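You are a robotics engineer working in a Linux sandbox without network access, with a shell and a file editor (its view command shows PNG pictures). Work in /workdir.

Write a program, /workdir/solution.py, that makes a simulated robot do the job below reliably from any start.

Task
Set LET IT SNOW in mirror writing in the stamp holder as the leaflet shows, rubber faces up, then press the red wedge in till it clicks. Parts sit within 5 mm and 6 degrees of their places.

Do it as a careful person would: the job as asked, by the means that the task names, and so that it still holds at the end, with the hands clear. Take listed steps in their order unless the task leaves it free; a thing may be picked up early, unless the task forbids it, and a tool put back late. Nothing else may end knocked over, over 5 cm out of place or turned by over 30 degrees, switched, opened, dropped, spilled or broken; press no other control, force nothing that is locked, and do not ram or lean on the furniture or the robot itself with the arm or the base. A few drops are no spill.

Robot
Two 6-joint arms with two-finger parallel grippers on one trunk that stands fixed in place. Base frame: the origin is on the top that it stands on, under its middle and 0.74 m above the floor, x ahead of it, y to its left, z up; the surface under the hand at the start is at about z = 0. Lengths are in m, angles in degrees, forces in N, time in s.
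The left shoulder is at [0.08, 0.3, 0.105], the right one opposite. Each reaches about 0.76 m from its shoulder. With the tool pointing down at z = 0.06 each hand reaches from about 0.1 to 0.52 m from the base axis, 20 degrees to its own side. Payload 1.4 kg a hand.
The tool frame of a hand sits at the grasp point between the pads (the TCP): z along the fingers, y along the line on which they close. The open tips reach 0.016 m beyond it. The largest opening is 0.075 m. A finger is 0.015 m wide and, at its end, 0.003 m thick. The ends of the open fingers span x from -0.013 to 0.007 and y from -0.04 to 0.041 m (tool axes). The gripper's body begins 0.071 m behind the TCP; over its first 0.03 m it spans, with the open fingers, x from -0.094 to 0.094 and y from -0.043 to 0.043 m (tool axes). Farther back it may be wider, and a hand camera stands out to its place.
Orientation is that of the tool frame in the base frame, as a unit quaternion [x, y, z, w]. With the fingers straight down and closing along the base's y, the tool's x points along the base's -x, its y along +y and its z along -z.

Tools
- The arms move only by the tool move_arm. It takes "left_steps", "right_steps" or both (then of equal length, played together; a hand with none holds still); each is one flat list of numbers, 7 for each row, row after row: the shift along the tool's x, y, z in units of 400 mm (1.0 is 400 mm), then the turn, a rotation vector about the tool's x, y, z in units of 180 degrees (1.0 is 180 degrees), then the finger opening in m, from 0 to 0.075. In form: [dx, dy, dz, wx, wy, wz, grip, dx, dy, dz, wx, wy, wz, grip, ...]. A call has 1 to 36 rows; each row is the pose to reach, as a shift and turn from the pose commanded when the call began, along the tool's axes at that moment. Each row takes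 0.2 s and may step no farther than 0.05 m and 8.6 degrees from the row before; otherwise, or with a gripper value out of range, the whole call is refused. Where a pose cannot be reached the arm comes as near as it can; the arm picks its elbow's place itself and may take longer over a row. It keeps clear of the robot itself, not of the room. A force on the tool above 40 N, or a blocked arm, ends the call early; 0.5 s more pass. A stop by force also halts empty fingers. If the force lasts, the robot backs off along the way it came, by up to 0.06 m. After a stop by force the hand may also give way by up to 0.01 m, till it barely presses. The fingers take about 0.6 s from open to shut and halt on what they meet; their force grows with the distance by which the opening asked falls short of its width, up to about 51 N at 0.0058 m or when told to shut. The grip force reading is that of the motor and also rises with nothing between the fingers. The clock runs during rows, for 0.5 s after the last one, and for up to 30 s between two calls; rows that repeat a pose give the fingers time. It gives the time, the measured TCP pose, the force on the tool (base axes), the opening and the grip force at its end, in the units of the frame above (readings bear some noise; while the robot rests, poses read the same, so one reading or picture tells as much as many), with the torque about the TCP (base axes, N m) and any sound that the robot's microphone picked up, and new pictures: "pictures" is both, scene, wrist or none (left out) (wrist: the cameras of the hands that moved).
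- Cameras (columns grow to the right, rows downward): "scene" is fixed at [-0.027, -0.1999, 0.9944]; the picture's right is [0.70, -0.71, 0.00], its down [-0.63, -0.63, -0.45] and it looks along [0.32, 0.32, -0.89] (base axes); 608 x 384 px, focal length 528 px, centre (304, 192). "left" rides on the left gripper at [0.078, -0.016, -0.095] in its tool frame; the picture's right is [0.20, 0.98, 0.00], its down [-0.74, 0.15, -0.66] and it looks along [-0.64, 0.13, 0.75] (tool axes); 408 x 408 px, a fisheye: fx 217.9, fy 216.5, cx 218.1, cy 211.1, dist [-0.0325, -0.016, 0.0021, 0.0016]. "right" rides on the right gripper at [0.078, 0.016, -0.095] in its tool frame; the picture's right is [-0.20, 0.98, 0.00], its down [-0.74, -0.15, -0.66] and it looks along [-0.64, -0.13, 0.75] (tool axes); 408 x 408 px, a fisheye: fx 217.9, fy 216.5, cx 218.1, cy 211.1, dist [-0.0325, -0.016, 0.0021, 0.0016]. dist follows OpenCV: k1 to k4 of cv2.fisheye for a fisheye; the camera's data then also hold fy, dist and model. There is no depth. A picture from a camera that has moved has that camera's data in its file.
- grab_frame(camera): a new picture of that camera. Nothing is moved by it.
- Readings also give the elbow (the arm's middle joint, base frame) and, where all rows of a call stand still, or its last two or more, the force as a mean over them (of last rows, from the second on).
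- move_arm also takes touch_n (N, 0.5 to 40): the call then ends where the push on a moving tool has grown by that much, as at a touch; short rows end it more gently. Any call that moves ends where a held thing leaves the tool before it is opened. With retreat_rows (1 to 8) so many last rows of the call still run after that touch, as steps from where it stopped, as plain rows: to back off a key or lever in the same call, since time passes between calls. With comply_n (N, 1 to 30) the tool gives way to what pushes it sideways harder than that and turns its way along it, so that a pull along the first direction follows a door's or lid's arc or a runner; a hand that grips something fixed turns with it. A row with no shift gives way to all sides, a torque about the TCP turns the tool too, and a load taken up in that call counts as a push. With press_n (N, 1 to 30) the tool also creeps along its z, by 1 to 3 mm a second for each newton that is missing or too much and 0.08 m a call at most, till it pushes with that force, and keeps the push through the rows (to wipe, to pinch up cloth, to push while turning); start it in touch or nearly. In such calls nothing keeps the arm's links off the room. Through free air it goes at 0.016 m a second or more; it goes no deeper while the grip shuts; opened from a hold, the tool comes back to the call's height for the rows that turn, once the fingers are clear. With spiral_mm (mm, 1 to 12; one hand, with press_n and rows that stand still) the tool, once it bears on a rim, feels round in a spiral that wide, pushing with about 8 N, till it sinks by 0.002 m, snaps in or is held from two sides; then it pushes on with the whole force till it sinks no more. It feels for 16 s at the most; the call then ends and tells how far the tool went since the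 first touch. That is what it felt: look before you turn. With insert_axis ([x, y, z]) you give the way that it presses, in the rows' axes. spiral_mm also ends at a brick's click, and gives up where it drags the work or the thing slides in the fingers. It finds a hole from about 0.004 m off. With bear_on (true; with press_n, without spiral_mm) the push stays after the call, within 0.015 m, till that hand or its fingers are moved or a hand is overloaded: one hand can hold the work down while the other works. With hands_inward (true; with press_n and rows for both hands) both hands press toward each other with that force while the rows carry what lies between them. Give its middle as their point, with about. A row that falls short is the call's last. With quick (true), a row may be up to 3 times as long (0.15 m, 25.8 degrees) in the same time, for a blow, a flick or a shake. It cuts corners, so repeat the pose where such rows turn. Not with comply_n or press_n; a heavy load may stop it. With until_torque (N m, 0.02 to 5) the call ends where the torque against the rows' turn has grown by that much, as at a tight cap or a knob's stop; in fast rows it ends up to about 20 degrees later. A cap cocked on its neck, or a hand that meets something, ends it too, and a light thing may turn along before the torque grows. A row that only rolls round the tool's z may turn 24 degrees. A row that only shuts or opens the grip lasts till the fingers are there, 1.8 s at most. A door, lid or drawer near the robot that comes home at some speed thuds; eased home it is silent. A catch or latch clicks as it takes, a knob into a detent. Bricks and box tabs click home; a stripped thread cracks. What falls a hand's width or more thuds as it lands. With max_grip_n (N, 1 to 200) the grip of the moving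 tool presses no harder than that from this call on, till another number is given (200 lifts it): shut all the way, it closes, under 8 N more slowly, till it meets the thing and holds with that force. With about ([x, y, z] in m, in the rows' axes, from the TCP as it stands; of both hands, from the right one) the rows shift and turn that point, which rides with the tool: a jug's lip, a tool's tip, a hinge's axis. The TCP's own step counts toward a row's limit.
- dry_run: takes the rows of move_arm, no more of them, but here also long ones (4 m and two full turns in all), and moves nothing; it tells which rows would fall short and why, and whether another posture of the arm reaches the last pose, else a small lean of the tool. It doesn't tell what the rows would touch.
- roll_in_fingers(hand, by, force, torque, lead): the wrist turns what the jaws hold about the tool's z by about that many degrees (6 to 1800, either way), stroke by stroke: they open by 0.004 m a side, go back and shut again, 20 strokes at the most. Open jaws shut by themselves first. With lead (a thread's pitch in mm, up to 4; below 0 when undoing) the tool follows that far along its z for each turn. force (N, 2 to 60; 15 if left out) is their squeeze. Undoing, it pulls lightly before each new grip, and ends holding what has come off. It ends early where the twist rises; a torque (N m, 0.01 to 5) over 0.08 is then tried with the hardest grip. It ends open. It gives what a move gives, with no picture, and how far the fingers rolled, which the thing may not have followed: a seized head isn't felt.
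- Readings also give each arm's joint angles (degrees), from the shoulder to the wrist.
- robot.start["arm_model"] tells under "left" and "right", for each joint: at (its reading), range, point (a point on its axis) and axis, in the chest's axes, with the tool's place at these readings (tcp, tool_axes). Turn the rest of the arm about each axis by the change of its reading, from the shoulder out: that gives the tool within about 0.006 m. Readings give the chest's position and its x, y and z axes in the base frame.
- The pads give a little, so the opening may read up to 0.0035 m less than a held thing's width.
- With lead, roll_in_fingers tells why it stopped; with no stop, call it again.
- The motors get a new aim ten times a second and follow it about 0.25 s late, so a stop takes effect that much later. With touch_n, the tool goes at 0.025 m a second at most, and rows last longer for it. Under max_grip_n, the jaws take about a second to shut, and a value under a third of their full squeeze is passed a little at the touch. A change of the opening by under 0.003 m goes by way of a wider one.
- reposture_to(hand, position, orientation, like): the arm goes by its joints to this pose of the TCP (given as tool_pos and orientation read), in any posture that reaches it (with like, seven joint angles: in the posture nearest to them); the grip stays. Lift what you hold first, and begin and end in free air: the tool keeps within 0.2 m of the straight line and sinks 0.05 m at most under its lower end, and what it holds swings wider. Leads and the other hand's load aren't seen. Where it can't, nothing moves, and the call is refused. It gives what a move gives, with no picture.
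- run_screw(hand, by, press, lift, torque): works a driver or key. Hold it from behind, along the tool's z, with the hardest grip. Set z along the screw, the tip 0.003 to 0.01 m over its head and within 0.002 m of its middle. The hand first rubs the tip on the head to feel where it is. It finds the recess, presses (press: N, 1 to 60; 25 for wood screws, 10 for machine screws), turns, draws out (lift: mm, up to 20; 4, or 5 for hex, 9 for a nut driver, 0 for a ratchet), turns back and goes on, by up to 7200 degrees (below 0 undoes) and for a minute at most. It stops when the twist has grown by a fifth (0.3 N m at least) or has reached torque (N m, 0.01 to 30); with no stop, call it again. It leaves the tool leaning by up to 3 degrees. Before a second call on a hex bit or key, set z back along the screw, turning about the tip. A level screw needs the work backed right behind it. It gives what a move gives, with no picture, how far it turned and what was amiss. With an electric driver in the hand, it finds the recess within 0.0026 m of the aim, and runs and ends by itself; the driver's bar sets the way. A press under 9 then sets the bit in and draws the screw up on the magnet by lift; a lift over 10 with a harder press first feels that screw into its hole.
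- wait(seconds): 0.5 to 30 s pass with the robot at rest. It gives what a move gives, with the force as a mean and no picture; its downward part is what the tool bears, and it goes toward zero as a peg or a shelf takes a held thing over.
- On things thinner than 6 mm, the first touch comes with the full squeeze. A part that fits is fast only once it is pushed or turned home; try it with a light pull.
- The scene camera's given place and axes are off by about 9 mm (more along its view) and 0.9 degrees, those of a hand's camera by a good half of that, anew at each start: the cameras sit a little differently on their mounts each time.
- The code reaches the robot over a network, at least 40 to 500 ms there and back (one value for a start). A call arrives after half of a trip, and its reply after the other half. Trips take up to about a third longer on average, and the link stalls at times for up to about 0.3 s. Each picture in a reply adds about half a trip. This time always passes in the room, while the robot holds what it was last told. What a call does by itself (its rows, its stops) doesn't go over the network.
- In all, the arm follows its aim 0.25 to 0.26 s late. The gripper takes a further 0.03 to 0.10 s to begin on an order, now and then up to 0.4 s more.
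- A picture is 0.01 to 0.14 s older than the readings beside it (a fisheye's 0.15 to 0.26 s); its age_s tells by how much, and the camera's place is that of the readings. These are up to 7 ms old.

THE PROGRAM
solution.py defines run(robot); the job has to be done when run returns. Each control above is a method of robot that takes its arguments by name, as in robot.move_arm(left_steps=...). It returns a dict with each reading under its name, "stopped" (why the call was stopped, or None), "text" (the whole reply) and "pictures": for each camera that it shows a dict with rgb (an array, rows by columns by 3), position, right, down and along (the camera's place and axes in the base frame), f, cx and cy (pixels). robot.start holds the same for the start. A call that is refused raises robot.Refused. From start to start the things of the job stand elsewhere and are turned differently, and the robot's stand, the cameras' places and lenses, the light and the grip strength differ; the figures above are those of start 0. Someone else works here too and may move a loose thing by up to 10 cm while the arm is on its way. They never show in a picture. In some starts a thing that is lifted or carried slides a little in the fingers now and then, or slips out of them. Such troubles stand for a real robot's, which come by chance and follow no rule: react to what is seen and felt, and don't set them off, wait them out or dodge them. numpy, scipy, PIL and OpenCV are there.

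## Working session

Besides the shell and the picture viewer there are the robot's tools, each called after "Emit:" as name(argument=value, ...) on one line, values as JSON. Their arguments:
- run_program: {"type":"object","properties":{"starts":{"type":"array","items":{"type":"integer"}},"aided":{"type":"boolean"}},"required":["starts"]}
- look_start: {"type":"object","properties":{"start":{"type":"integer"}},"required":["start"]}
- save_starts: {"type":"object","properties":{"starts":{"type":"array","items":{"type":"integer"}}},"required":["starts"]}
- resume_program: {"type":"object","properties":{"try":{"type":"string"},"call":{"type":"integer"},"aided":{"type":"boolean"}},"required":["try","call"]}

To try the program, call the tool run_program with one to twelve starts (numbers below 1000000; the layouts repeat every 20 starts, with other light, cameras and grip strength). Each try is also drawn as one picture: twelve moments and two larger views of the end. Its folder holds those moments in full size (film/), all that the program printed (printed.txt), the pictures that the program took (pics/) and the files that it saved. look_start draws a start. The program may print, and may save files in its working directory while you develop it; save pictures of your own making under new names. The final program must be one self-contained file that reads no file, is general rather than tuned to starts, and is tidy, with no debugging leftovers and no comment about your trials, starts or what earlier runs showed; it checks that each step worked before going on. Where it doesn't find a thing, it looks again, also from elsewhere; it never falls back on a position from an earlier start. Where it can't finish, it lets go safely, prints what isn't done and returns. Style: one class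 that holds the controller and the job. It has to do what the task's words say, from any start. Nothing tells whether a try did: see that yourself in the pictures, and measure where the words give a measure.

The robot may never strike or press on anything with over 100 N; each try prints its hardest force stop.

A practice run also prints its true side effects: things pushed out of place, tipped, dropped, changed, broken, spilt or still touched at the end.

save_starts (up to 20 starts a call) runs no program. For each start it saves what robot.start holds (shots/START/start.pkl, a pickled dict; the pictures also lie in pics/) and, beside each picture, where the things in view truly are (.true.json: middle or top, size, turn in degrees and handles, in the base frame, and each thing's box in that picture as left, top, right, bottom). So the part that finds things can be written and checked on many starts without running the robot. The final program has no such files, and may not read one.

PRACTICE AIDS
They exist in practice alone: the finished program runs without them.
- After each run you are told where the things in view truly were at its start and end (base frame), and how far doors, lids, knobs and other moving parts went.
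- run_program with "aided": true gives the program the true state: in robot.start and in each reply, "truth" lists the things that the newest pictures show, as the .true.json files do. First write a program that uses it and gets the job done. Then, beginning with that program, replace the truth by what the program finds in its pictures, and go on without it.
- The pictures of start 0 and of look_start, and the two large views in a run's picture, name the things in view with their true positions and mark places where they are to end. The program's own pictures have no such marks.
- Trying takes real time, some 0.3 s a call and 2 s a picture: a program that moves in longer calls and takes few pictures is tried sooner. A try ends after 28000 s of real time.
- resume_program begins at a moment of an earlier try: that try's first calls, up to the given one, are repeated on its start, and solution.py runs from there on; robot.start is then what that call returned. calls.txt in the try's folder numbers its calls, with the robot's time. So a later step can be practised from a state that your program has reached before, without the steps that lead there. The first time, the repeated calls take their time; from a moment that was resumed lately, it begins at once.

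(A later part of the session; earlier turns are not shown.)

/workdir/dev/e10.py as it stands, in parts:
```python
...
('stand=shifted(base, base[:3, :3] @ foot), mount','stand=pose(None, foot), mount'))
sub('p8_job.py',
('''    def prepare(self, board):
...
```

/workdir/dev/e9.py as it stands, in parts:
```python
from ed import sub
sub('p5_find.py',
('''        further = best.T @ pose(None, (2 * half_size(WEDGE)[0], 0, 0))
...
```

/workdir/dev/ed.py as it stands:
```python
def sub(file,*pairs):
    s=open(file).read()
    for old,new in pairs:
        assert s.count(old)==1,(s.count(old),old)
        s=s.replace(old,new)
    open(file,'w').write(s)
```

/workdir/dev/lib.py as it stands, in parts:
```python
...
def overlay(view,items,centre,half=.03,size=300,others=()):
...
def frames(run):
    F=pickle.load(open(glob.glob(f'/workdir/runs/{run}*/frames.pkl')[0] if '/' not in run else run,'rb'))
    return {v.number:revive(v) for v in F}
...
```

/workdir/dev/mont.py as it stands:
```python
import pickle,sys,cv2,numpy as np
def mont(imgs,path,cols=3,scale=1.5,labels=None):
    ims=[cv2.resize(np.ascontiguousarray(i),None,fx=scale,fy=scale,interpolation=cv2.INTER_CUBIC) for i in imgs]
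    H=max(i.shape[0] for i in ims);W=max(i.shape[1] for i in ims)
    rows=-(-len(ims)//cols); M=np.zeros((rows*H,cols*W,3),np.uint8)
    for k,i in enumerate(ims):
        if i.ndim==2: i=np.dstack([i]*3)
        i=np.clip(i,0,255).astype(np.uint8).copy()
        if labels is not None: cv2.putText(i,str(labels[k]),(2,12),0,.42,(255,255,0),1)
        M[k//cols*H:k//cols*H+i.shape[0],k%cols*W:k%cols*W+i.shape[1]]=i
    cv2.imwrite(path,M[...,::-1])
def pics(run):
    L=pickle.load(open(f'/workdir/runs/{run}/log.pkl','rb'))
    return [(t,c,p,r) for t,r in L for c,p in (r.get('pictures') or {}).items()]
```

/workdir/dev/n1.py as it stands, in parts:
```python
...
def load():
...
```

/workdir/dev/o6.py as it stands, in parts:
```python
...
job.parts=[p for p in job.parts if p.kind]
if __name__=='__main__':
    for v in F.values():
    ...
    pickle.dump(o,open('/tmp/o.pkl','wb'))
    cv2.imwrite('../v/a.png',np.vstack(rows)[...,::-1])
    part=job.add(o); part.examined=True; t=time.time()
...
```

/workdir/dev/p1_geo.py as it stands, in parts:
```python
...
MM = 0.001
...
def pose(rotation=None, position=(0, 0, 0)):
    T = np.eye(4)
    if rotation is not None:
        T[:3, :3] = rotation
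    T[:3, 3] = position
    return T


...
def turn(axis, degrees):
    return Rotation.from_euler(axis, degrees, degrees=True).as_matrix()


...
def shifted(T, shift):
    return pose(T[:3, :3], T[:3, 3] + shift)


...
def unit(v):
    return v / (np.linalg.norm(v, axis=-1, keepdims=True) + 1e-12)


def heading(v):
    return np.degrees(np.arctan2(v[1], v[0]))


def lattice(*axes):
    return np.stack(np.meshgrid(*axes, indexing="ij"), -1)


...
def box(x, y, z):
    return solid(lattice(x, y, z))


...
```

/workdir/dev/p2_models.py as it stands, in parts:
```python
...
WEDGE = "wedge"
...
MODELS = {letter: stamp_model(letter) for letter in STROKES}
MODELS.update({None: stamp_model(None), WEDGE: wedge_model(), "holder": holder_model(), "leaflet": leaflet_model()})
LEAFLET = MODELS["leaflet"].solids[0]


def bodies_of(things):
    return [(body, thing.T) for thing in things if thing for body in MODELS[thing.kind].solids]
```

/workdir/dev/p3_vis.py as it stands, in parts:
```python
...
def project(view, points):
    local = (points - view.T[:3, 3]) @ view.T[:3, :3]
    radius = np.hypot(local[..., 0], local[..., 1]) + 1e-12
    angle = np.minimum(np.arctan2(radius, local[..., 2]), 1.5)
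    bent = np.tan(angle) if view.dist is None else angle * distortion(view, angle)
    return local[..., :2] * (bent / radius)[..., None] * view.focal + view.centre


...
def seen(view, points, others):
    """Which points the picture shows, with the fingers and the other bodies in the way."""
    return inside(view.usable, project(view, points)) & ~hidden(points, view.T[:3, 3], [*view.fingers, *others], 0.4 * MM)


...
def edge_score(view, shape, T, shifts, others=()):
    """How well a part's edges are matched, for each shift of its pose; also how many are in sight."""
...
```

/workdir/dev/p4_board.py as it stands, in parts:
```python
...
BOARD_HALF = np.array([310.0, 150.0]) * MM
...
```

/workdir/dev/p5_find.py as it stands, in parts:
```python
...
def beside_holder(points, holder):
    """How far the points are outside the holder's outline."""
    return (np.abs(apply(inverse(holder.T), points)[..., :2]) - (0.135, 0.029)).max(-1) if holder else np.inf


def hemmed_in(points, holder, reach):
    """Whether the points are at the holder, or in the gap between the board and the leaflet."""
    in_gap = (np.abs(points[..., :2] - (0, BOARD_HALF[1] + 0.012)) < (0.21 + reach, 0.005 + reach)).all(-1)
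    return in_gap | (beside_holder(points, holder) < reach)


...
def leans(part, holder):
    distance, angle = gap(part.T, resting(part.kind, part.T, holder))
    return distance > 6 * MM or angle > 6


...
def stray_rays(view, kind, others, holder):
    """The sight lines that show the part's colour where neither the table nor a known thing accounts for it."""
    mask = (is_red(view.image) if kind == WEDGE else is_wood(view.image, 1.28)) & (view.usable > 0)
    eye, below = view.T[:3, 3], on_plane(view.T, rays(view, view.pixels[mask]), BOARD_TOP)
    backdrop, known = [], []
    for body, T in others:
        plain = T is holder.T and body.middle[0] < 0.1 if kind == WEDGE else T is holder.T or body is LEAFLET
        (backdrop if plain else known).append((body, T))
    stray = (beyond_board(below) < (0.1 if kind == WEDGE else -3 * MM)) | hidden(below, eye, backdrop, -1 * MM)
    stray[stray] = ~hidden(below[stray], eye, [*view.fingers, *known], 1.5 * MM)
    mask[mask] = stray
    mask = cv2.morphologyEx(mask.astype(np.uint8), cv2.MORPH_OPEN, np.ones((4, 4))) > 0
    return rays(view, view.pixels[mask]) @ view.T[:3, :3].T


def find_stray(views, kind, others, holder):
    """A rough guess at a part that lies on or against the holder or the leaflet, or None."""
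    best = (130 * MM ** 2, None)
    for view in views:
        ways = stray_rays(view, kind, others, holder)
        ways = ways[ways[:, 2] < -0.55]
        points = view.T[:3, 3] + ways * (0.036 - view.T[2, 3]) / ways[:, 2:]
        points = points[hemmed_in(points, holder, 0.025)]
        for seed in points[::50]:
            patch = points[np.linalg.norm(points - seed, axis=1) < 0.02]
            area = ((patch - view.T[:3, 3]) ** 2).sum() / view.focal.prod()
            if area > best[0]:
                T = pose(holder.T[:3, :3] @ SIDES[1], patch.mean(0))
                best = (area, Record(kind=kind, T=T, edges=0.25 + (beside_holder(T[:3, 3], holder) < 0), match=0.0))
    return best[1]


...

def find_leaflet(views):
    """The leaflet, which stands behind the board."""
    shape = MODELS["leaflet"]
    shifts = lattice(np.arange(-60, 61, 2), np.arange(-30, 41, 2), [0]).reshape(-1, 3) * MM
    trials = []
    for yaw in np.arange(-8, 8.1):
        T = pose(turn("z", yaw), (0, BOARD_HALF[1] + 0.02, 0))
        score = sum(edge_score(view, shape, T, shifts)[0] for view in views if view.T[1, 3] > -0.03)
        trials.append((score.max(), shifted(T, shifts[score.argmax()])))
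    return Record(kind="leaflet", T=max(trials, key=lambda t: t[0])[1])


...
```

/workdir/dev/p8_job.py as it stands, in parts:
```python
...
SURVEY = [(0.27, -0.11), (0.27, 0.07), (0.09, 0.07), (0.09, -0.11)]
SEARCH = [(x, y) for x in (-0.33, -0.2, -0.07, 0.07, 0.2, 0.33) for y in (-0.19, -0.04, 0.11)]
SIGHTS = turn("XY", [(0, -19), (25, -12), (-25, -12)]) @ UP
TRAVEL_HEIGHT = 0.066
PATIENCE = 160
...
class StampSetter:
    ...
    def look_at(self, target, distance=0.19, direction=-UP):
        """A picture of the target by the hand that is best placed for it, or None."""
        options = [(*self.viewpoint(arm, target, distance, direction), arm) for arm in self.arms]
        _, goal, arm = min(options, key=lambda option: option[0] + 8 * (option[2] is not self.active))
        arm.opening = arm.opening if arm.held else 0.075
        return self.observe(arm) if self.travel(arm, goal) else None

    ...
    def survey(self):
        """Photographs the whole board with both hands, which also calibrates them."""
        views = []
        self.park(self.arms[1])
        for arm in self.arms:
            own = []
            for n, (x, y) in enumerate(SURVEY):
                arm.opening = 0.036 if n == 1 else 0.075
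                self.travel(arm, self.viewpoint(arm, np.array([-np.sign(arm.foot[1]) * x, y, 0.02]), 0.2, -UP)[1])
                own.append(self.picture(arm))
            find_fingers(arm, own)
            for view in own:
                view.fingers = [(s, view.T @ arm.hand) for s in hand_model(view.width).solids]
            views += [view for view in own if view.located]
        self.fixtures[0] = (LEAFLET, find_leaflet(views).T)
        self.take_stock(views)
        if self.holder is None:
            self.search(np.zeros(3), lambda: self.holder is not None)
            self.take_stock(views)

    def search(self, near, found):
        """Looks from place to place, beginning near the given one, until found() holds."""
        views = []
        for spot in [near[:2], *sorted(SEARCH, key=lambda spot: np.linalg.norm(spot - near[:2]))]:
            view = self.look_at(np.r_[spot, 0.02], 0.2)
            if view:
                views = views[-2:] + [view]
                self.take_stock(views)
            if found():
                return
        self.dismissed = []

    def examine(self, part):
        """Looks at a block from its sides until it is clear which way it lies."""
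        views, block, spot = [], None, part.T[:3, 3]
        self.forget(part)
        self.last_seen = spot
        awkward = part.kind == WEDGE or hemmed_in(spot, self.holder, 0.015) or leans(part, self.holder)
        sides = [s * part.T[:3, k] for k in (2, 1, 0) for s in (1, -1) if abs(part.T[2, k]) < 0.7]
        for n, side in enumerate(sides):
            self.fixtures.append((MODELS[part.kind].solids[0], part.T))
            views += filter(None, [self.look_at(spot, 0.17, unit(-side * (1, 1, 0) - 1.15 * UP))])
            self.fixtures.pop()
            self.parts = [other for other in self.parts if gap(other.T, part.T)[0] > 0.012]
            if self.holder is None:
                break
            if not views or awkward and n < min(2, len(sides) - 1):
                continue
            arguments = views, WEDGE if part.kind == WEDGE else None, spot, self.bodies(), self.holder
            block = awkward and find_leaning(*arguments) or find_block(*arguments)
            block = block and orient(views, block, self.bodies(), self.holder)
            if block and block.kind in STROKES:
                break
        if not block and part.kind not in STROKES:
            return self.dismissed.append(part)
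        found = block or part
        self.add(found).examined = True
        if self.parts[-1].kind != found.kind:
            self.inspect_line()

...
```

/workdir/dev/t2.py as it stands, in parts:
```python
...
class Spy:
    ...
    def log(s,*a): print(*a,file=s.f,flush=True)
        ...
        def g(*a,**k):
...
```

Emit:
run_program(starts=[1010,1012,1013,1017,1006,1018,1002,1016], aided=true)

```text
start 1010: the program ran to its end; ended at 1562 s after 429 calls; force stops 0; side effects: none; picture: runs/061_start1010/film.png
truly, at the start (base frame, m): stamp holder middle [0.21, 0.02, 0.021], turned -90.0 degrees; letter w stamp middle [0.416, -0.255, 0.024], turned 41.0 degrees; letter o stamp middle [0.365, 0.063, 0.024], turned -47.0 degrees; letter n stamp middle [0.253, -0.247, 0.024], turned -17.0 degrees; letter s stamp middle [0.341, 0.021, 0.024], turned 74.0 degrees; snowflake stamp middle [0.364, 0.269, 0.024], turned 13.0 degrees; letter t stamp middle [0.402, 0.137, 0.024], turned 10.0 degrees; letter i stamp middle [0.125, -0.079, 0.024], turned -121.0 degrees; snowflake stamp middle [0.327, 0.294, 0.024], turned 87.0 degrees; letter t stamp middle [0.278, -0.066, 0.024], turned 66.0 degrees; letter e stamp middle [0.319, -0.099, 0.024], turned 82.0 degrees; letter l stamp middle [0.136, -0.157, 0.024], turned 122.0 degrees; locking wedge middle [0.126, 0.037, 0.025], turned 123.0 degrees; letter h stamp middle [0.365, 0.23, 0.024], turned -90.0 degrees; greeting stamp leaflet middle [0.537, 0.02, 0.133], turned -90.0 degrees; letter a stamp middle [0.295, 0.02, 0.024], turned -90.0 degrees
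truly, at the end (base frame, m): stamp holder middle [0.21, 0.02, 0.021], turned -90.0 degrees; letter w stamp middle [0.21, 0.13, 0.036], turned -90.0 degrees; letter o stamp middle [0.21, 0.11, 0.036], turned -90.0 degrees; letter n stamp middle [0.253, -0.247, 0.024], turned -17.0 degrees; letter s stamp middle [0.341, 0.021, 0.024], turned 74.0 degrees; snowflake stamp middle [0.364, 0.269, 0.024], turned 13.0 degrees; letter t stamp middle [0.402, 0.137, 0.024], turned 10.0 degrees; letter i stamp middle [0.125, -0.079, 0.024], turned -121.0 degrees; snowflake stamp middle [0.327, 0.294, 0.024], turned 87.0 degrees; letter t stamp middle [0.278, -0.066, 0.024], turned 66.0 degrees; letter e stamp middle [0.319, -0.099, 0.024], turned 82.0 degrees; letter l stamp middle [0.136, -0.157, 0.024], turned 122.0 degrees; locking wedge middle [0.15, 0.002, 0.025], turned -179.0 degrees; blue project board middle [0.27, 0.02, 0.009], turned -90.0 degrees; letter a stamp middle [0.295, 0.02, 0.024], turned -90.0 degrees; letter h stamp middle [0.365, 0.23, 0.024], turned -90.0 degrees
gap W [(((163.0), (157.0), (17.0)), 118)] OK steps 16 pics 49
The stamp of unknown letter has shifted in the fingers.
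gap O [(((-151.0), (162.0), (14.0)), 90)] OK steps 15 pics 35
wedge wedge [(((-8.0), (-142.0), (25.0)), 0)] OK steps 5 pics 12
t 1562.0 calls 429 pics 111 cpu 479

start 1012: the program ran to its end; ended at 1512 s after 424 calls; force stops 0; side effects: none; picture: runs/061_start1012/film.png
truly, at the start (base frame, m): stamp holder middle [0.26, 0.17, 0.021], turned -90.0 degrees; letter w stamp middle [0.429, 0.276, 0.024], turned -84.0 degrees; letter o stamp middle [0.273, 0.414, 0.024], turned 77.0 degrees; letter n stamp middle [0.44, 0.18, 0.024], turned -126.0 degrees; letter s stamp middle [0.437, -0.068, 0.024], turned 172.0 degrees; snowflake stamp middle [0.386, 0.343, 0.024], turned 117.0 degrees; letter t stamp middle [0.362, -0.107, 0.024], turned 17.0 degrees; letter i stamp middle [0.182, 0.138, 0.024], turned 149.0 degrees; snowflake stamp middle [0.379, 0.029, 0.024], turned -147.0 degrees; letter t stamp middle [0.194, 0.196, 0.024], turned -154.0 degrees; letter e stamp middle [0.359, -0.02, 0.024], turned 22.0 degrees; letter l stamp middle [0.267, 0.368, 0.024], turned -39.0 degrees; locking wedge middle [0.133, -0.05, 0.008], turned 14.0 degrees; letter h stamp middle [0.415, 0.38, 0.024], turned -90.0 degrees; letter a stamp middle [0.345, 0.17, 0.024], turned -90.0 degrees; blue project board middle [0.32, 0.17, 0.009], turned -90.0 degrees
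truly, at the end (base frame, m): stamp holder middle [0.26, 0.17, 0.021], turned -90.0 degrees; letter w stamp middle [0.26, 0.28, 0.036], turned -90.0 degrees; letter n stamp middle [0.44, 0.18, 0.024], turned -126.0 degrees; letter s stamp middle [0.437, -0.068, 0.024], turned 172.0 degrees; snowflake stamp middle [0.386, 0.343, 0.024], turned 117.0 degrees; letter t stamp middle [0.362, -0.107, 0.024], turned 17.0 degrees; letter i stamp middle [0.182, 0.138, 0.024], turned 149.0 degrees; snowflake stamp middle [0.379, 0.029, 0.024], turned -147.0 degrees; letter e stamp middle [0.359, -0.02, 0.024], turned 22.0 degrees; letter l stamp middle [0.267, 0.368, 0.024], turned -39.0 degrees; locking wedge middle [0.489, 0.034, 0.008], turned -177.0 degrees; greeting stamp leaflet middle [0.599, 0.166, 0.133], turned -89.0 degrees; letter a stamp middle [0.345, 0.17, 0.024], turned -90.0 degrees; blue project board middle [0.32, 0.17, 0.009], turned -90.0 degrees; letter h stamp middle [0.415, 0.38, 0.024], turned -90.0 degrees
gap W [(((68.0), (161.0), (17.0)), 129)] OK steps 9 pics 24
The stamp O has shifted in the fingers.
gap O [(((88.0), (164.0), (18.0)), 31)] OK steps 10 pics 29
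wedge wedge [(((131.0), (173.0), (19.0)), 51)] FAILED steps 18 pics 41
t 1512.3 calls 424 pics 109 cpu 515

start 1013: the program ran to its end; ended at 896 s after 291 calls; force stops 0; side effects: none; picture: runs/061_start1013/film.png
truly, at the start (base frame, m): stamp holder middle [0.276, 0.105, 0.021], turned -95.0 degrees; letter w stamp middle [0.433, -0.1, 0.024], turned 134.0 degrees; letter o stamp middle [0.455, 0.037, 0.024], turned -35.0 degrees; letter n stamp middle [0.359, 0.197, 0.024], turned 163.0 degrees; letter s stamp middle [0.207, -0.138, 0.024], turned -94.0 degrees; snowflake stamp middle [0.393, 0.255, 0.024], turned 14.0 degrees; letter t stamp middle [0.285, 0.359, 0.024], turned 166.0 degrees; letter i stamp middle [0.437, 0.165, 0.024], turned -151.0 degrees; snowflake stamp middle [0.258, 0.308, 0.024], turned 29.0 degrees; letter t stamp middle [0.42, 0.106, 0.024], turned 69.0 degrees; letter e stamp middle [0.259, -0.059, 0.024], turned -51.0 degrees; letter l stamp middle [0.334, -0.155, 0.024], turned 145.0 degrees; locking wedge middle [0.432, -0.164, 0.025], turned 110.0 degrees; letter h stamp middle [0.415, 0.33, 0.024], turned -90.0 degrees; letter a stamp middle [0.345, 0.12, 0.024], turned -90.0 degrees; blue project board middle [0.32, 0.12, 0.009], turned -90.0 degrees
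truly, at the end (base frame, m): stamp holder middle [0.276, 0.105, 0.021], turned -95.0 degrees; letter w stamp middle [0.285, 0.215, 0.036], turned -95.0 degrees; letter o stamp middle [0.283, 0.194, 0.036], turned 85.0 degrees; letter n stamp middle [0.359, 0.197, 0.024], turned 163.0 degrees; letter s stamp middle [0.207, -0.138, 0.024], turned -94.0 degrees; letter i stamp middle [0.437, 0.165, 0.024], turned -151.0 degrees; snowflake stamp middle [0.258, 0.308, 0.024], turned 29.0 degrees; letter t stamp middle [0.42, 0.106, 0.024], turned 69.0 degrees; letter e stamp middle [0.259, -0.059, 0.024], turned -51.0 degrees; letter l stamp middle [0.334, -0.155, 0.024], turned 145.0 degrees; locking wedge middle [0.382, 0.057, 0.025], turned 120.0 degrees; letter a stamp middle [0.345, 0.12, 0.024], turned -90.0 degrees; blue project board middle [0.32, 0.12, 0.009], turned -90.0 degrees; greeting stamp leaflet middle [0.59, 0.057, 0.133], turned -91.0 degrees; letter h stamp middle [0.415, 0.33, 0.024], turned -90.0 degrees
gap W [(((184.0), (159.0), (17.0)), 122)] OK steps 6 pics 17
gap O [(((-52.0), (163.0), (12.0)), 90)] OK steps 5 pics 14
wedge wedge [(((62.0), (119.0), (17.0)), 90)] OK steps 10 pics 23
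t 896.2 calls 291 pics 69 cpu 205

start 1017: the program ran to its end; ended at 682 s after 250 calls; force stops 0; side effects: none; picture: runs/061_start1017/film.png
truly, at the start (base frame, m): stamp holder middle [0.26, 0.12, 0.021], turned -90.0 degrees; letter w stamp middle [0.44, 0.154, 0.024], turned -54.0 degrees; letter o stamp middle [0.329, 0.023, 0.024], turned 37.0 degrees; letter n stamp middle [0.34, -0.036, 0.024], turned -28.0 degrees; letter s stamp middle [0.443, 0.221, 0.024], turned 69.0 degrees; snowflake stamp middle [0.292, 0.338, 0.024], turned -172.0 degrees; letter t stamp middle [0.459, 0.356, 0.024], turned 78.0 degrees; letter i stamp middle [0.393, 0.159, 0.024], turned -30.0 degrees; snowflake stamp middle [0.184, 0.092, 0.024], turned 172.0 degrees; letter t stamp middle [0.171, 0.005, 0.024], turned 178.0 degrees; letter e stamp middle [0.443, 0.04, 0.024], turned 81.0 degrees; letter l stamp middle [0.304, -0.158, 0.024], turned -68.0 degrees; locking wedge middle [0.387, -0.01, 0.025], turned 14.0 degrees; letter h stamp middle [0.415, 0.33, 0.024], turned -90.0 degrees; letter a stamp middle [0.345, 0.12, 0.024], turned -90.0 degrees; blue project board middle [0.32, 0.12, 0.009], turned -90.0 degrees
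truly, at the end (base frame, m): stamp holder middle [0.26, 0.12, 0.021], turned -90.0 degrees; letter w stamp middle [0.26, 0.23, 0.036], turned -90.0 degrees; letter o stamp middle [0.26, 0.21, 0.036], turned -90.0 degrees; letter n stamp middle [0.34, -0.036, 0.024], turned -28.0 degrees; letter s stamp middle [0.451, 0.241, 0.019], turned -63.0 degrees; snowflake stamp middle [0.292, 0.338, 0.024], turned -172.0 degrees; letter t stamp middle [0.42, 0.381, 0.024], turned -89.0 degrees; letter i stamp middle [0.393, 0.159, 0.024], turned -30.0 degrees; snowflake stamp middle [0.184, 0.092, 0.024], turned 172.0 degrees; letter t stamp middle [0.171, 0.005, 0.024], turned 178.0 degrees; letter e stamp middle [0.443, 0.04, 0.024], turned 81.0 degrees; letter l stamp middle [0.304, -0.158, 0.024], turned -68.0 degrees; locking wedge middle [0.339, 0.203, 0.025], turned -180.0 degrees; letter a stamp middle [0.345, 0.12, 0.024], turned -90.0 degrees; blue project board middle [0.32, 0.12, 0.009], turned -90.0 degrees; letter h stamp middle [0.415, 0.33, 0.024], turned -90.0 degrees
gap W [(((-213.0), (168.0), (18.0)), 49)] OK steps 6 pics 17
gap O [(((140.0), (167.0), (10.0)), 90)] OK steps 6 pics 16
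wedge wedge [(((-77.0), (133.0), (21.0)), 90)] OK steps 5 pics 12
t 681.6 calls 250 pics 60 cpu 165

start 1006: the program ran to its end; ended at 1228 s after 340 calls; force stops 0; side effects: none; picture: runs/061_start1006/film.png
truly, at the start (base frame, m): stamp holder middle [0.213, 0.039, 0.021], turned -72.0 degrees; letter w stamp middle [0.384, -0.005, 0.024], turned -40.0 degrees; letter o stamp middle [0.36, 0.272, 0.024], turned 103.0 degrees; letter n stamp middle [0.402, 0.175, 0.024], turned 161.0 degrees; letter s stamp middle [0.213, -0.154, 0.024], turned -22.0 degrees; snowflake stamp middle [0.43, 0.28, 0.024], turned -14.0 degrees; letter t stamp middle [0.4, -0.115, 0.024], turned -169.0 degrees; letter i stamp middle [0.162, -0.188, 0.024], turned 7.0 degrees; snowflake stamp middle [0.453, 0.031, 0.024], turned 123.0 degrees; letter t stamp middle [0.324, -0.229, 0.024], turned -47.0 degrees; letter e stamp middle [0.435, 0.136, 0.024], turned -89.0 degrees; letter l stamp middle [0.426, -0.183, 0.024], turned -72.0 degrees; locking wedge middle [0.312, -0.127, 0.025], turned -113.0 degrees; letter h stamp middle [0.415, 0.235, 0.024], turned -92.0 degrees; letter a stamp middle [0.339, 0.027, 0.024], turned -92.0 degrees; blue project board middle [0.314, 0.028, 0.009], turned -92.0 degrees
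truly, at the end (base frame, m): stamp holder middle [0.213, 0.039, 0.021], turned -72.0 degrees; letter w stamp middle [0.179, 0.143, 0.036], turned -71.0 degrees; letter o stamp middle [0.185, 0.124, 0.036], turned -71.0 degrees; letter n stamp middle [0.402, 0.176, 0.024], turned 161.0 degrees; letter s stamp middle [0.213, -0.154, 0.024], turned -22.0 degrees; snowflake stamp middle [0.43, 0.28, 0.024], turned -14.0 degrees; letter t stamp middle [0.4, -0.115, 0.024], turned -169.0 degrees; letter i stamp middle [0.162, -0.188, 0.024], turned 7.0 degrees; snowflake stamp middle [0.453, 0.031, 0.024], turned 123.0 degrees; letter t stamp middle [0.324, -0.229, 0.024], turned -47.0 degrees; letter e stamp middle [0.417, 0.122, 0.024], turned -122.0 degrees; letter l stamp middle [0.426, -0.183, 0.024], turned -72.0 degrees; locking wedge middle [0.486, 0.116, 0.008], turned -46.0 degrees; greeting stamp leaflet middle [0.601, 0.038, 0.133], turned -89.0 degrees; letter h stamp middle [0.415, 0.235, 0.024], turned -92.0 degrees; letter a stamp middle [0.339, 0.027, 0.024], turned -92.0 degrees
The stamp W has shifted in the fingers.
gap W [(((83.0), (171.0), (10.0)), 90)] OK steps 5 pics 14
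gap O [(((153.0), (178.0), (10.0)), 90)] OK steps 7 pics 20
wedge wedge [(((-94.0), (169.0), (8.0)), 90)] FAILED steps 18 pics 36
t 1227.4 calls 340 pics 85 cpu 337

start 1018: the program ran to its end; ended at 723 s after 236 calls; force stops 0; side effects: none; picture: runs/061_start1018/film.png
truly, at the start (base frame, m): stamp holder middle [0.257, 0.232, 0.021], turned -89.0 degrees; letter o stamp middle [0.288, 0.427, 0.024], turned 46.0 degrees; letter n stamp middle [0.455, 0.43, 0.024], turned 152.0 degrees; letter s stamp middle [0.187, -0.037, 0.024], turned -143.0 degrees; snowflake stamp middle [0.317, 0.298, 0.024], turned 0.0 degrees; letter t stamp middle [0.397, 0.28, 0.024], turned -164.0 degrees; letter i stamp middle [0.446, 0.174, 0.024], turned 153.0 degrees; snowflake stamp middle [0.313, 0.352, 0.024], turned -39.0 degrees; letter t stamp middle [0.342, 0.017, 0.024], turned 48.0 degrees; letter e stamp middle [0.228, 0.431, 0.024], turned -97.0 degrees; locking wedge middle [0.461, -0.023, 0.025], turned -127.0 degrees; letter a stamp middle [0.342, 0.233, 0.024], turned -89.0 degrees; blue project board middle [0.317, 0.233, 0.009], turned -89.0 degrees; letter h stamp middle [0.409, 0.445, 0.024], turned -89.0 degrees; greeting stamp leaflet middle [0.595, 0.236, 0.133], turned -89.0 degrees
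truly, at the end (base frame, m): stamp holder middle [0.257, 0.232, 0.021], turned -89.0 degrees; letter w stamp middle [0.256, 0.342, 0.036], turned -89.0 degrees; letter o stamp middle [0.256, 0.322, 0.036], turned -89.0 degrees; letter n stamp middle [0.455, 0.43, 0.024], turned 152.0 degrees; letter s stamp middle [0.187, -0.037, 0.024], turned -143.0 degrees; snowflake stamp middle [0.317, 0.298, 0.024], turned 0.0 degrees; letter t stamp middle [0.397, 0.28, 0.024], turned -164.0 degrees; letter i stamp middle [0.446, 0.174, 0.024], turned 153.0 degrees; snowflake stamp middle [0.359, 0.428, 0.024], turned -37.0 degrees; letter t stamp middle [0.342, 0.017, 0.024], turned 48.0 degrees; letter e stamp middle [0.228, 0.431, 0.024], turned -97.0 degrees; letter l stamp middle [0.279, -0.022, 0.024], turned 103.0 degrees; locking wedge middle [0.418, 0.038, 0.025], turned 61.0 degrees; letter a stamp middle [0.342, 0.233, 0.024], turned -89.0 degrees; blue project board middle [0.317, 0.233, 0.009], turned -89.0 degrees; greeting stamp leaflet middle [0.596, 0.236, 0.133], turned -89.0 degrees
gap W [(((23.0), (168.0), (15.0)), 0)] OK steps 3 pics 8
gap O [(((-77.0), (166.0), (16.0)), 66)] OK steps 7 pics 18
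wedge wedge [(((200.0), (174.0), (12.0)), 90)] OK steps 8 pics 20
t 722.8 calls 236 pics 61 cpu 182

start 1002: the program ran to its end; ended at 901 s after 230 calls; force stops 0; side effects: none; picture: runs/061_start1002/film.png
truly, at the start (base frame, m): stamp holder middle [0.31, 0.02, 0.021], turned -90.0 degrees; letter w stamp middle [0.437, -0.081, 0.024], turned -109.0 degrees; letter o stamp middle [0.484, -0.168, 0.024], turned -144.0 degrees; letter n stamp middle [0.44, -0.025, 0.024], turned -95.0 degrees; letter s stamp middle [0.254, 0.023, 0.024], turned 96.0 degrees; snowflake stamp middle [0.347, 0.21, 0.024], turned 99.0 degrees; letter t stamp middle [0.451, 0.148, 0.024], turned -32.0 degrees; letter i stamp middle [0.342, -0.289, 0.024], turned 22.0 degrees; snowflake stamp middle [0.509, 0.129, 0.024], turned -108.0 degrees; letter t stamp middle [0.46, -0.225, 0.024], turned 14.0 degrees; letter e stamp middle [0.33, 0.276, 0.024], turned 91.0 degrees; letter l stamp middle [0.493, -0.269, 0.024], turned 124.0 degrees; locking wedge middle [0.269, -0.238, 0.025], turned -86.0 degrees; letter h stamp middle [0.465, 0.23, 0.024], turned -90.0 degrees; letter a stamp middle [0.395, 0.02, 0.024], turned -90.0 degrees; blue project board middle [0.37, 0.02, 0.009], turned -90.0 degrees
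truly, at the end (base frame, m): stamp holder middle [0.31, 0.02, 0.021], turned -90.0 degrees; letter w stamp middle [0.31, 0.13, 0.036], turned -90.0 degrees; letter o stamp middle [0.532, 0.067, 0.014], turned 180.0 degrees; letter n stamp middle [0.454, -0.091, 0.024], turned -101.0 degrees; letter s stamp middle [0.254, 0.023, 0.024], turned 96.0 degrees; snowflake stamp middle [0.347, 0.21, 0.024], turned 99.0 degrees; letter t stamp middle [0.451, 0.148, 0.024], turned -32.0 degrees; letter i stamp middle [0.342, -0.289, 0.024], turned 22.0 degrees; snowflake stamp middle [0.509, 0.129, 0.024], turned -108.0 degrees; letter t stamp middle [0.46, -0.225, 0.024], turned 14.0 degrees; letter e stamp middle [0.33, 0.276, 0.024], turned 91.0 degrees; letter l stamp middle [0.493, -0.269, 0.024], turned 125.0 degrees; locking wedge middle [0.269, -0.238, 0.025], turned -86.0 degrees; letter h stamp middle [0.465, 0.23, 0.024], turned -90.0 degrees; blue project board middle [0.37, 0.02, 0.009], turned -90.0 degrees; letter a stamp middle [0.395, 0.02, 0.024], turned -90.0 degrees
gap W [(((5.0), (159.0), (18.0)), 61)] OK steps 4 pics 12
gap O [(((-47.0), (162.0), (14.0)), 90)] FAILED steps 4 pics 53
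t 901.1 calls 230 pics 75 cpu 396

start 1016: the program ran to its end; ended at 840 s after 223 calls; force stops 0; side effects: none; picture: runs/061_start1016/film.png
truly, at the start (base frame, m): stamp holder middle [0.198, 0.124, 0.02], turned 59.0 degrees; letter w stamp middle [0.293, -0.092, 0.024], turned 157.0 degrees; letter o stamp middle [0.403, 0.389, 0.024], turned -127.0 degrees; letter n stamp middle [0.385, -0.078, 0.024], turned 96.0 degrees; letter s stamp middle [0.557, -0.123, 0.015], turned -101.0 degrees; snowflake stamp middle [0.388, 0.077, 0.024], turned 46.0 degrees; letter t stamp middle [0.404, 0.012, 0.024], turned 20.0 degrees; letter i stamp middle [0.45, -0.167, 0.024], turned 124.0 degrees; snowflake stamp middle [0.312, 0.287, 0.024], turned -86.0 degrees; letter t stamp middle [0.344, -0.143, 0.024], turned -173.0 degrees; letter e stamp middle [0.416, 0.174, 0.024], turned 18.0 degrees; letter l stamp middle [0.461, -0.077, 0.024], turned 180.0 degrees; locking wedge middle [0.291, -0.141, 0.025], turned 7.0 degrees; letter h stamp middle [0.408, 0.324, 0.024], turned -89.0 degrees; letter a stamp middle [0.341, 0.113, 0.024], turned -89.0 degrees; blue project board middle [0.316, 0.112, 0.009], turned -89.0 degrees
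truly, at the end (base frame, m): stamp holder middle [0.198, 0.124, 0.02], turned 59.0 degrees; letter w stamp middle [0.199, -0.029, 0.024], turned -29.0 degrees; letter o stamp middle [0.479, -0.017, 0.016], turned -85.0 degrees; letter n stamp middle [0.385, -0.078, 0.024], turned 96.0 degrees; letter s stamp middle [0.557, -0.123, 0.015], turned -101.0 degrees; snowflake stamp middle [0.388, 0.077, 0.024], turned 46.0 degrees; letter t stamp middle [0.404, 0.012, 0.024], turned 20.0 degrees; letter i stamp middle [0.45, -0.167, 0.024], turned 124.0 degrees; snowflake stamp middle [0.312, 0.287, 0.024], turned -86.0 degrees; letter t stamp middle [0.344, -0.143, 0.024], turned -173.0 degrees; letter e stamp middle [0.416, 0.174, 0.024], turned 18.0 degrees; letter l stamp middle [0.461, -0.077, 0.024], turned 180.0 degrees; locking wedge middle [0.291, -0.141, 0.025], turned 7.0 degrees; letter a stamp middle [0.341, 0.113, 0.024], turned -89.0 degrees; blue project board middle [0.316, 0.112, 0.009], turned -89.0 degrees; letter h stamp middle [0.408, 0.324, 0.024], turned -89.0 degrees
gap W [(((9.0), (162.0), (17.0)), 62)] OK steps 4 pics 12
gap O [(((132.0), (161.0), (16.0)), 121)] FAILED steps 12 pics 46
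t 839.3 calls 223 pics 68 cpu 282
```

```bash
cd /workdir/dev; cp final_056.py ../solution.py; for s in 1002 1016 1012 1006; do echo "== $s"; tac ../runs/061_start$s/log.txt | sed '/DROPPED/q' | tac | grep -E "^ ?(examine|search|make_room|<pick|<plan None|put_down|plan)" | sed -E 's/<function.*//; s/ None$//; s/ [0-9.]+s *$//' | cut -c1-60 | uniq | head -16 | tr '\n' ';'; echo; done
```

```text
== 1002
 search [-46.1 146.6 101.5] ; examine None@[-109.1   79.2   21. ]/129/up-0.00; search [-109.1   79.2   21. ] ;
== 1016
 search [135.7 146.6 106.2] ; examine None@[ 107.1 -188.5   36. ]/148/up0.01; search [ 107.1 -188.5   36. ] ; examine None@[ 108.9 -187.6   36. ]/148/up0.02; plan None@[ 112.8 -196.3   40.3]/13/up0.02; <pick False; search [ 112.8 -196.3   40.3] ; examine None@[ 107.2 -188.8   36. ]/148/up0.03; plan None@[ 113.9 -196.6   39.4]/15/up0.02; <pick False; search [ 113.9 -196.6   39.4] ; examine None@[ 108.9 -187.7   36. ]/148/up0.03; plan None@[ 111.7 -197.1   37. ]/-64/up-0.65; <plan None; make_room None@[ 111.7 -197.1   37. ]/-64/up-0.65;
== 1012
 search [127.  140.5  92.6] ;examine wedge@[126.3 169.8  16. ]/57/up1.00;plan wedge@[129.7 167.2  17.4]/111/up0.62;<plan None;make_room wedge@[129.7 167.2  17.4]/111/up0.62;examine wedge@[129.7 167.2  17.4]/111/up0.62;plan wedge@[131.9 168.1  20. ]/-68/up0.80;<pick False;examine wedge@[132.2 168.3  20.1]/112/up0.80;plan wedge@[124.5 163.3  12.9]/-93/up0.08;<pick False;examine wedge@[124.1 163.2  12.9]/-93/up0.07;plan wedge@[128.1 163.9   8. ]/32/up-0.00;<pick False;examine wedge@[128.7 161.3   8. ]/27/up-0.00;plan wedge@[133.3 163.4  11. ]/-86/up-0.03;
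== 1006
 search [-110.5  153.6  101. ] ;examine wedge@[-92.9 169.8   8. ]/-91/up-0.00;plan wedge@[-93.1 169.4   7.8]/64/up0.00;<plan None;make_room wedge@[-93.1 169.4   7.8]/64/up0.00; plan E@[-111.1  118.    24. ]/2/up1.00; <pick True; put_down left [-100.  100.   24.] 0.006;plan wedge@[-93.2 169.4   8. ]/27/up0.00;<plan None;make_room wedge@[-93.2 169.4   8. ]/27/up0.00;examine wedge@[-93.2 169.4   8. ]/27/up0.00;plan wedge@[-93.  169.3   7.9]/-70/up0.00;<plan None;make_room wedge@[-93.  169.3   7.9]/-70/up0.00;examine wedge@[-93.  169.3   7.9]/-70/up0.00;
```

```bash
cd /workdir/dev; cat > o7.py <<'E'
from lib import *
def loadjob(run):
    d,B,n=pickle.load(open(max(glob.glob(f'/workdir/runs/{run}/state*.pkl'),key=lambda f:int(f.split('state')[-1][:-4])),'rb'))
    job=StampSetter.__new__(StampSetter); vars(job).update(d); job.fixtures[0]=(LEAFLET,job.fixtures[0][1]); return job
def strayview(v,kind,job,c,others):
    w=stray_rays(v,kind,others,job.holder); px=project(v,v.T[:3,3]+w*.1).round().astype(int)
    rgb=v.image.clip(0,255).astype(np.uint8); m=((px[:,0]+px[:,1])%2==0); rgb[px[m,1],px[m,0]]=(255,0,255)
    return overlay(Record(**{**vars(v),'rgb':rgb}),[],c,.04,200)
if __name__=='__main__':
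  rows=[]
  for run,c,lo in (('061_start1002',(-47,162,14),22),('061_start1016',(132,161,16),22),('061_start1016',(107,-188,30),22)):
    F=frames(run); job=loadjob(run); c=np.array(c)*MM; out=[]
    for v in sorted([v for v in F.values() if v.number>lo and seen(v,c[None],[]).all()][:14],key=lambda v:np.linalg.norm(v.T[:3,3]-c))[:6]:
        if not hasattr(v,'parts'): continue
        job.holder.T=[T for k,T in v.parts if k=='holder'][0]
        others=job.fixtures+[(b,T) for k,T in v.parts if k and k!='holder' for b in MODELS[k].solids]+bodies_of([job.holder])
        im=strayview(v,None,job,c,others); g=find_stray([v],None,others,job.holder)
        cv2.putText(im,f'{v.number} {(g.T[:2,3]*1e3).round() if g else ""}',(4,16),0,.5,(255,0,0),2); out.append(im)
    rows.append(np.hstack(out+[out[0]*0]*(6-len(out))))
  cv2.imwrite('../v/a.png',np.vstack(rows)[...,::-1])
E
python o7.py
```

```text
(no output)
```

View /workdir/v/a.png

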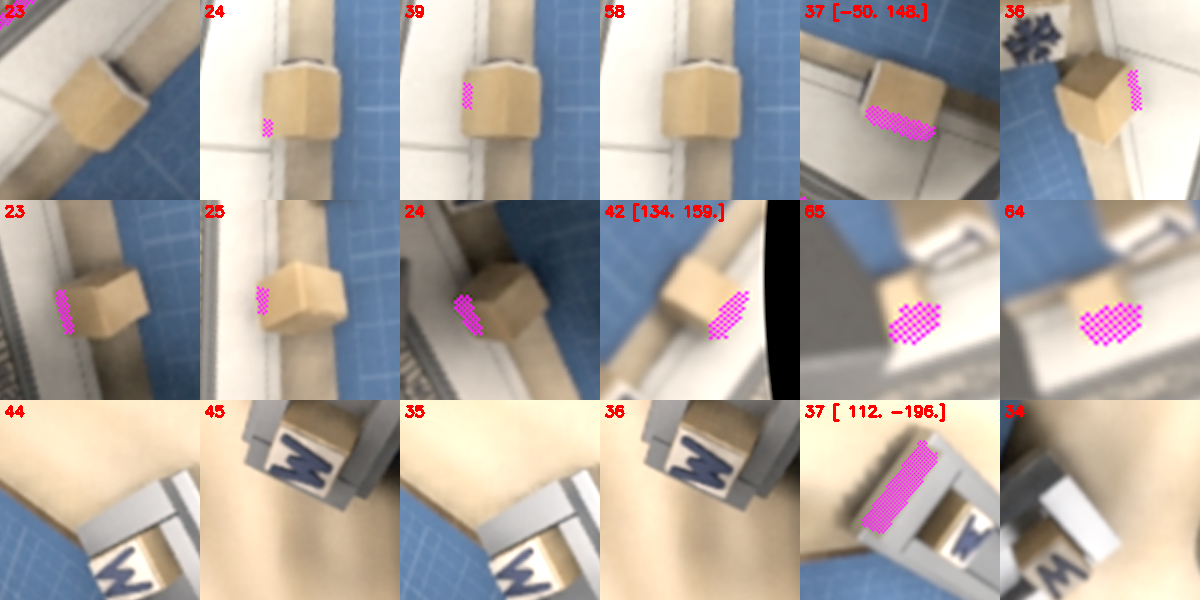

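```bash
cd /workdir/dev; for f in p2_models p5_find p8_job; do cp $f.py ${f:0:2}_061.bak; done; cat > e.py <<'E'
from ed import sub
sub('p2_models.py',
('''LEAFLET = MODELS["leaflet"].solids[0]
''','''LEAFLET = MODELS["leaflet"].solids[0]
HOLDER_TOP = box((-135, 135), (-22, 22), (8, 13))
'''))
sub('p5_find.py',
('''def hemmed_in(points, holder, reach):
    """Whether the points are at the holder, or in the gap between the board and the leaflet."""
    in_gap = (np.abs(points[..., :2] - (0, BOARD_HALF[1] + 0.012)) < (0.21 + reach, 0.005 + reach)).all(-1)
    return in_gap | (beside_holder(points, holder) < reach)
''','''def beside_gap(points):
    """How far the points are from the gap between the board and the leaflet."""
    return (np.abs(points[..., :2] - (0, BOARD_HALF[1] + 0.017)) - (0.21, 0.01)).max(-1)
'''),
('''    backdrop, known = [], []
    for body, T in others:
        plain = T is holder.T and body.middle[0] < 0.1 if kind == WEDGE else T is holder.T or body is LEAFLET
        (backdrop if plain else known).append((body, T))
''','''    backdrop = [(HOLDER_TOP, holder.T)] + [(body, T) for body, T in others if body is LEAFLET]
    if kind == WEDGE:
        known = [(body, T) for body, T in others if T is not holder.T or body.middle[0] > 0.1]
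    else:
        known = [(body, T) for body, T in others if T is not holder.T and body is not LEAFLET]
'''),
('''        points = view.T[:3, 3] + ways * (0.036 - view.T[2, 3]) / ways[:, 2:]
        points = points[hemmed_in(points, holder, 0.025)]
''','''        high, low = [view.T[:3, 3] + ways * (z - view.T[2, 3]) / ways[:, 2:] for z in (0.036, 0.022)]
        points = np.vstack([high[beside_holder(high, holder) < 0.025], low[beside_gap(low) < 0.012]])
'''),
('''def find_leaflet(views):
    """The leaflet, which stands behind the board."""
    shape = MODELS["leaflet"]
    shifts = lattice(np.arange(-60, 61, 2), np.arange(-30, 41, 2), [0]).reshape(-1, 3) * MM
    trials = []
    for yaw in np.arange(-8, 8.1):
        T = pose(turn("z", yaw), (0, BOARD_HALF[1] + 0.02, 0))
        score = sum(edge_score(view, shape, T, shifts)[0] for view in views if view.T[1, 3] > -0.03)
        trials.append((score.max(), shifted(T, shifts[score.argmax()])))
    return Record(kind="leaflet", T=max(trials, key=lambda t: t[0])[1])
''','''def find_leaflet(views, expected, across, back, swing):
    """The pose of the leaflet, within so many mm sideways and backward, and so many degrees, of the expected one."""
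    shifts = lattice(np.arange(-across, across + 1, 2), np.arange(-back // 3 * 2, back + 1, 2), [0]).reshape(-1, 3) * MM
    trials = []
    for yaw in range(-swing, swing + 1):
        T = expected @ pose(turn("z", yaw))
        scores = [edge_score(view, MODELS["leaflet"], T, shifts)[0] for view in views if view.T[1, 3] > -0.03]
        score = sum(scores) - np.linalg.norm(shifts, axis=1) / 0.01 - abs(yaw) / 2
        trials.append((score.max(), shifted(T, shifts[score.argmax()])))
    return max(trials, key=lambda t: t[0])[1]
'''))
sub('p8_job.py',
('''SEARCH = [(x, y) for x in (-0.33, -0.2, -0.07, 0.07, 0.2, 0.33) for y in (-0.19, -0.04, 0.11)]
''','''SEARCH = [(x, y) for x in (-0.33, -0.2, -0.07, 0.07, 0.2, 0.33) for y in (-0.19, -0.04, 0.11)]
SEARCH += [(x, 0.16) for x in (-0.16, -0.05, 0.05, 0.16)]
'''),
('''            view = self.look_at(np.r_[spot, 0.02], 0.2)
''','''            slant = beside_gap(np.array(spot)) < 0  # What lies in the gap stands out against the leaflet.
            view = self.look_at(np.r_[spot, 0.02], 0.2, unit(np.array([0, slant, -1.1])))
'''),
('''(LEAFLET, find_leaflet(views).T)''','''(LEAFLET, find_leaflet(views, pose(None, (0, BOARD_HALF[1] + 0.02, 0)), 60, 42, 8))'''),
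('''        awkward = part.kind == WEDGE or hemmed_in(spot, self.holder, 0.015) or leans(part, self.holder)
''','''        in_gap = beside_gap(spot) < 0.015
        awkward = in_gap or part.kind == WEDGE or beside_holder(spot, self.holder) < 0.015 or leans(part, self.holder)
'''),
('''            arguments = views, WEDGE if''','''            if in_gap:
                self.fixtures[0] = (LEAFLET, find_leaflet(views, self.fixtures[0][1], 6, 24, 3))
            arguments = views, WEDGE if'''))
E
PYTHONPATH=. python e.py; cat > o8.py <<'E'
from o7 import *
import re
def lf(T): return f'({T[0,3]*1e3:.0f},{T[1,3]*1e3:.0f},{heading(T[:,0]):.0f})'
for s in sys.argv[1:]:
    run='061_start'+s; F=frames(run); job=loadjob(run); L=job.fixtures[0][1]
    new=find_leaflet([F[i] for i in range(1,9) if F[i].located],pose(None,(0,.17,0)),60,42,8)
    out=[f'{s} old{lf(L)} new{lf(new)}:']; ids=None
    for l in open(f'/workdir/runs/{run}/log.txt'):
        if m:=re.match(r' ?examine \S+@\[ *(\S+) +(\S+) +(\S+?) *\]',l): spot=np.array(m.groups(),float)*MM; ids=[]
        elif ids is not None and (m:=re.match(r' +view(\d+) call',l)): ids.append(int(m[1]))
        elif re.match(' ?<examine',l):
            if beside_gap(spot)<.015 and len(ids)>2 and len(out)<7: L=find_leaflet([F[i] for i in ids[:4]],L,6,24,3); out.append(f'x{spot[0]*1e3:.0f}{lf(L)}')
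            ids=None
    print(*out,flush=True)
E
(python o8.py 1010 1012 1013 1017 > /tmp/a.txt &  python o8.py 1006 1018 1002 1016 > /tmp/b.txt; wait); cat /tmp/a.txt /tmp/b.txt
```

```text
1010 old(0,172,0) new(0,172,0): x199(0,168,1) x176(-6,168,1) x167(0,188,-2) x-155(-2,172,-3) x-153(2,170,0) x-153(-2,170,0)
1012 old(4,176,0) new(4,176,0): x65(6,174,0) x65(6,174,0) x87(12,174,0) x126(6,176,-1) x130(6,194,0) x132(6,182,1)
1013 old(60,174,-1) new(60,174,-1): x183(66,172,-1) x-49(68,172,-1)
1017 old(-4,182,0) new(-4,182,0): x-214(-2,182,0) x140(-6,182,0)
1006 old(-16,190,2) new(-16,190,2): x85(-16,192,1) x151(-12,190,1) x-93(-16,190,2) x-93(-14,190,2) x-93(-16,190,2) x-93(-14,192,3)
1018 old(4,182,0) new(4,182,0): x-79(4,182,0) x-75(4,182,0) x200(2,180,1)
1002 old(0,172,0) new(0,172,0): x4(2,170,0)
1016 old(-6,176,-1) new(-6,176,-1): x8(-4,174,-1)
```

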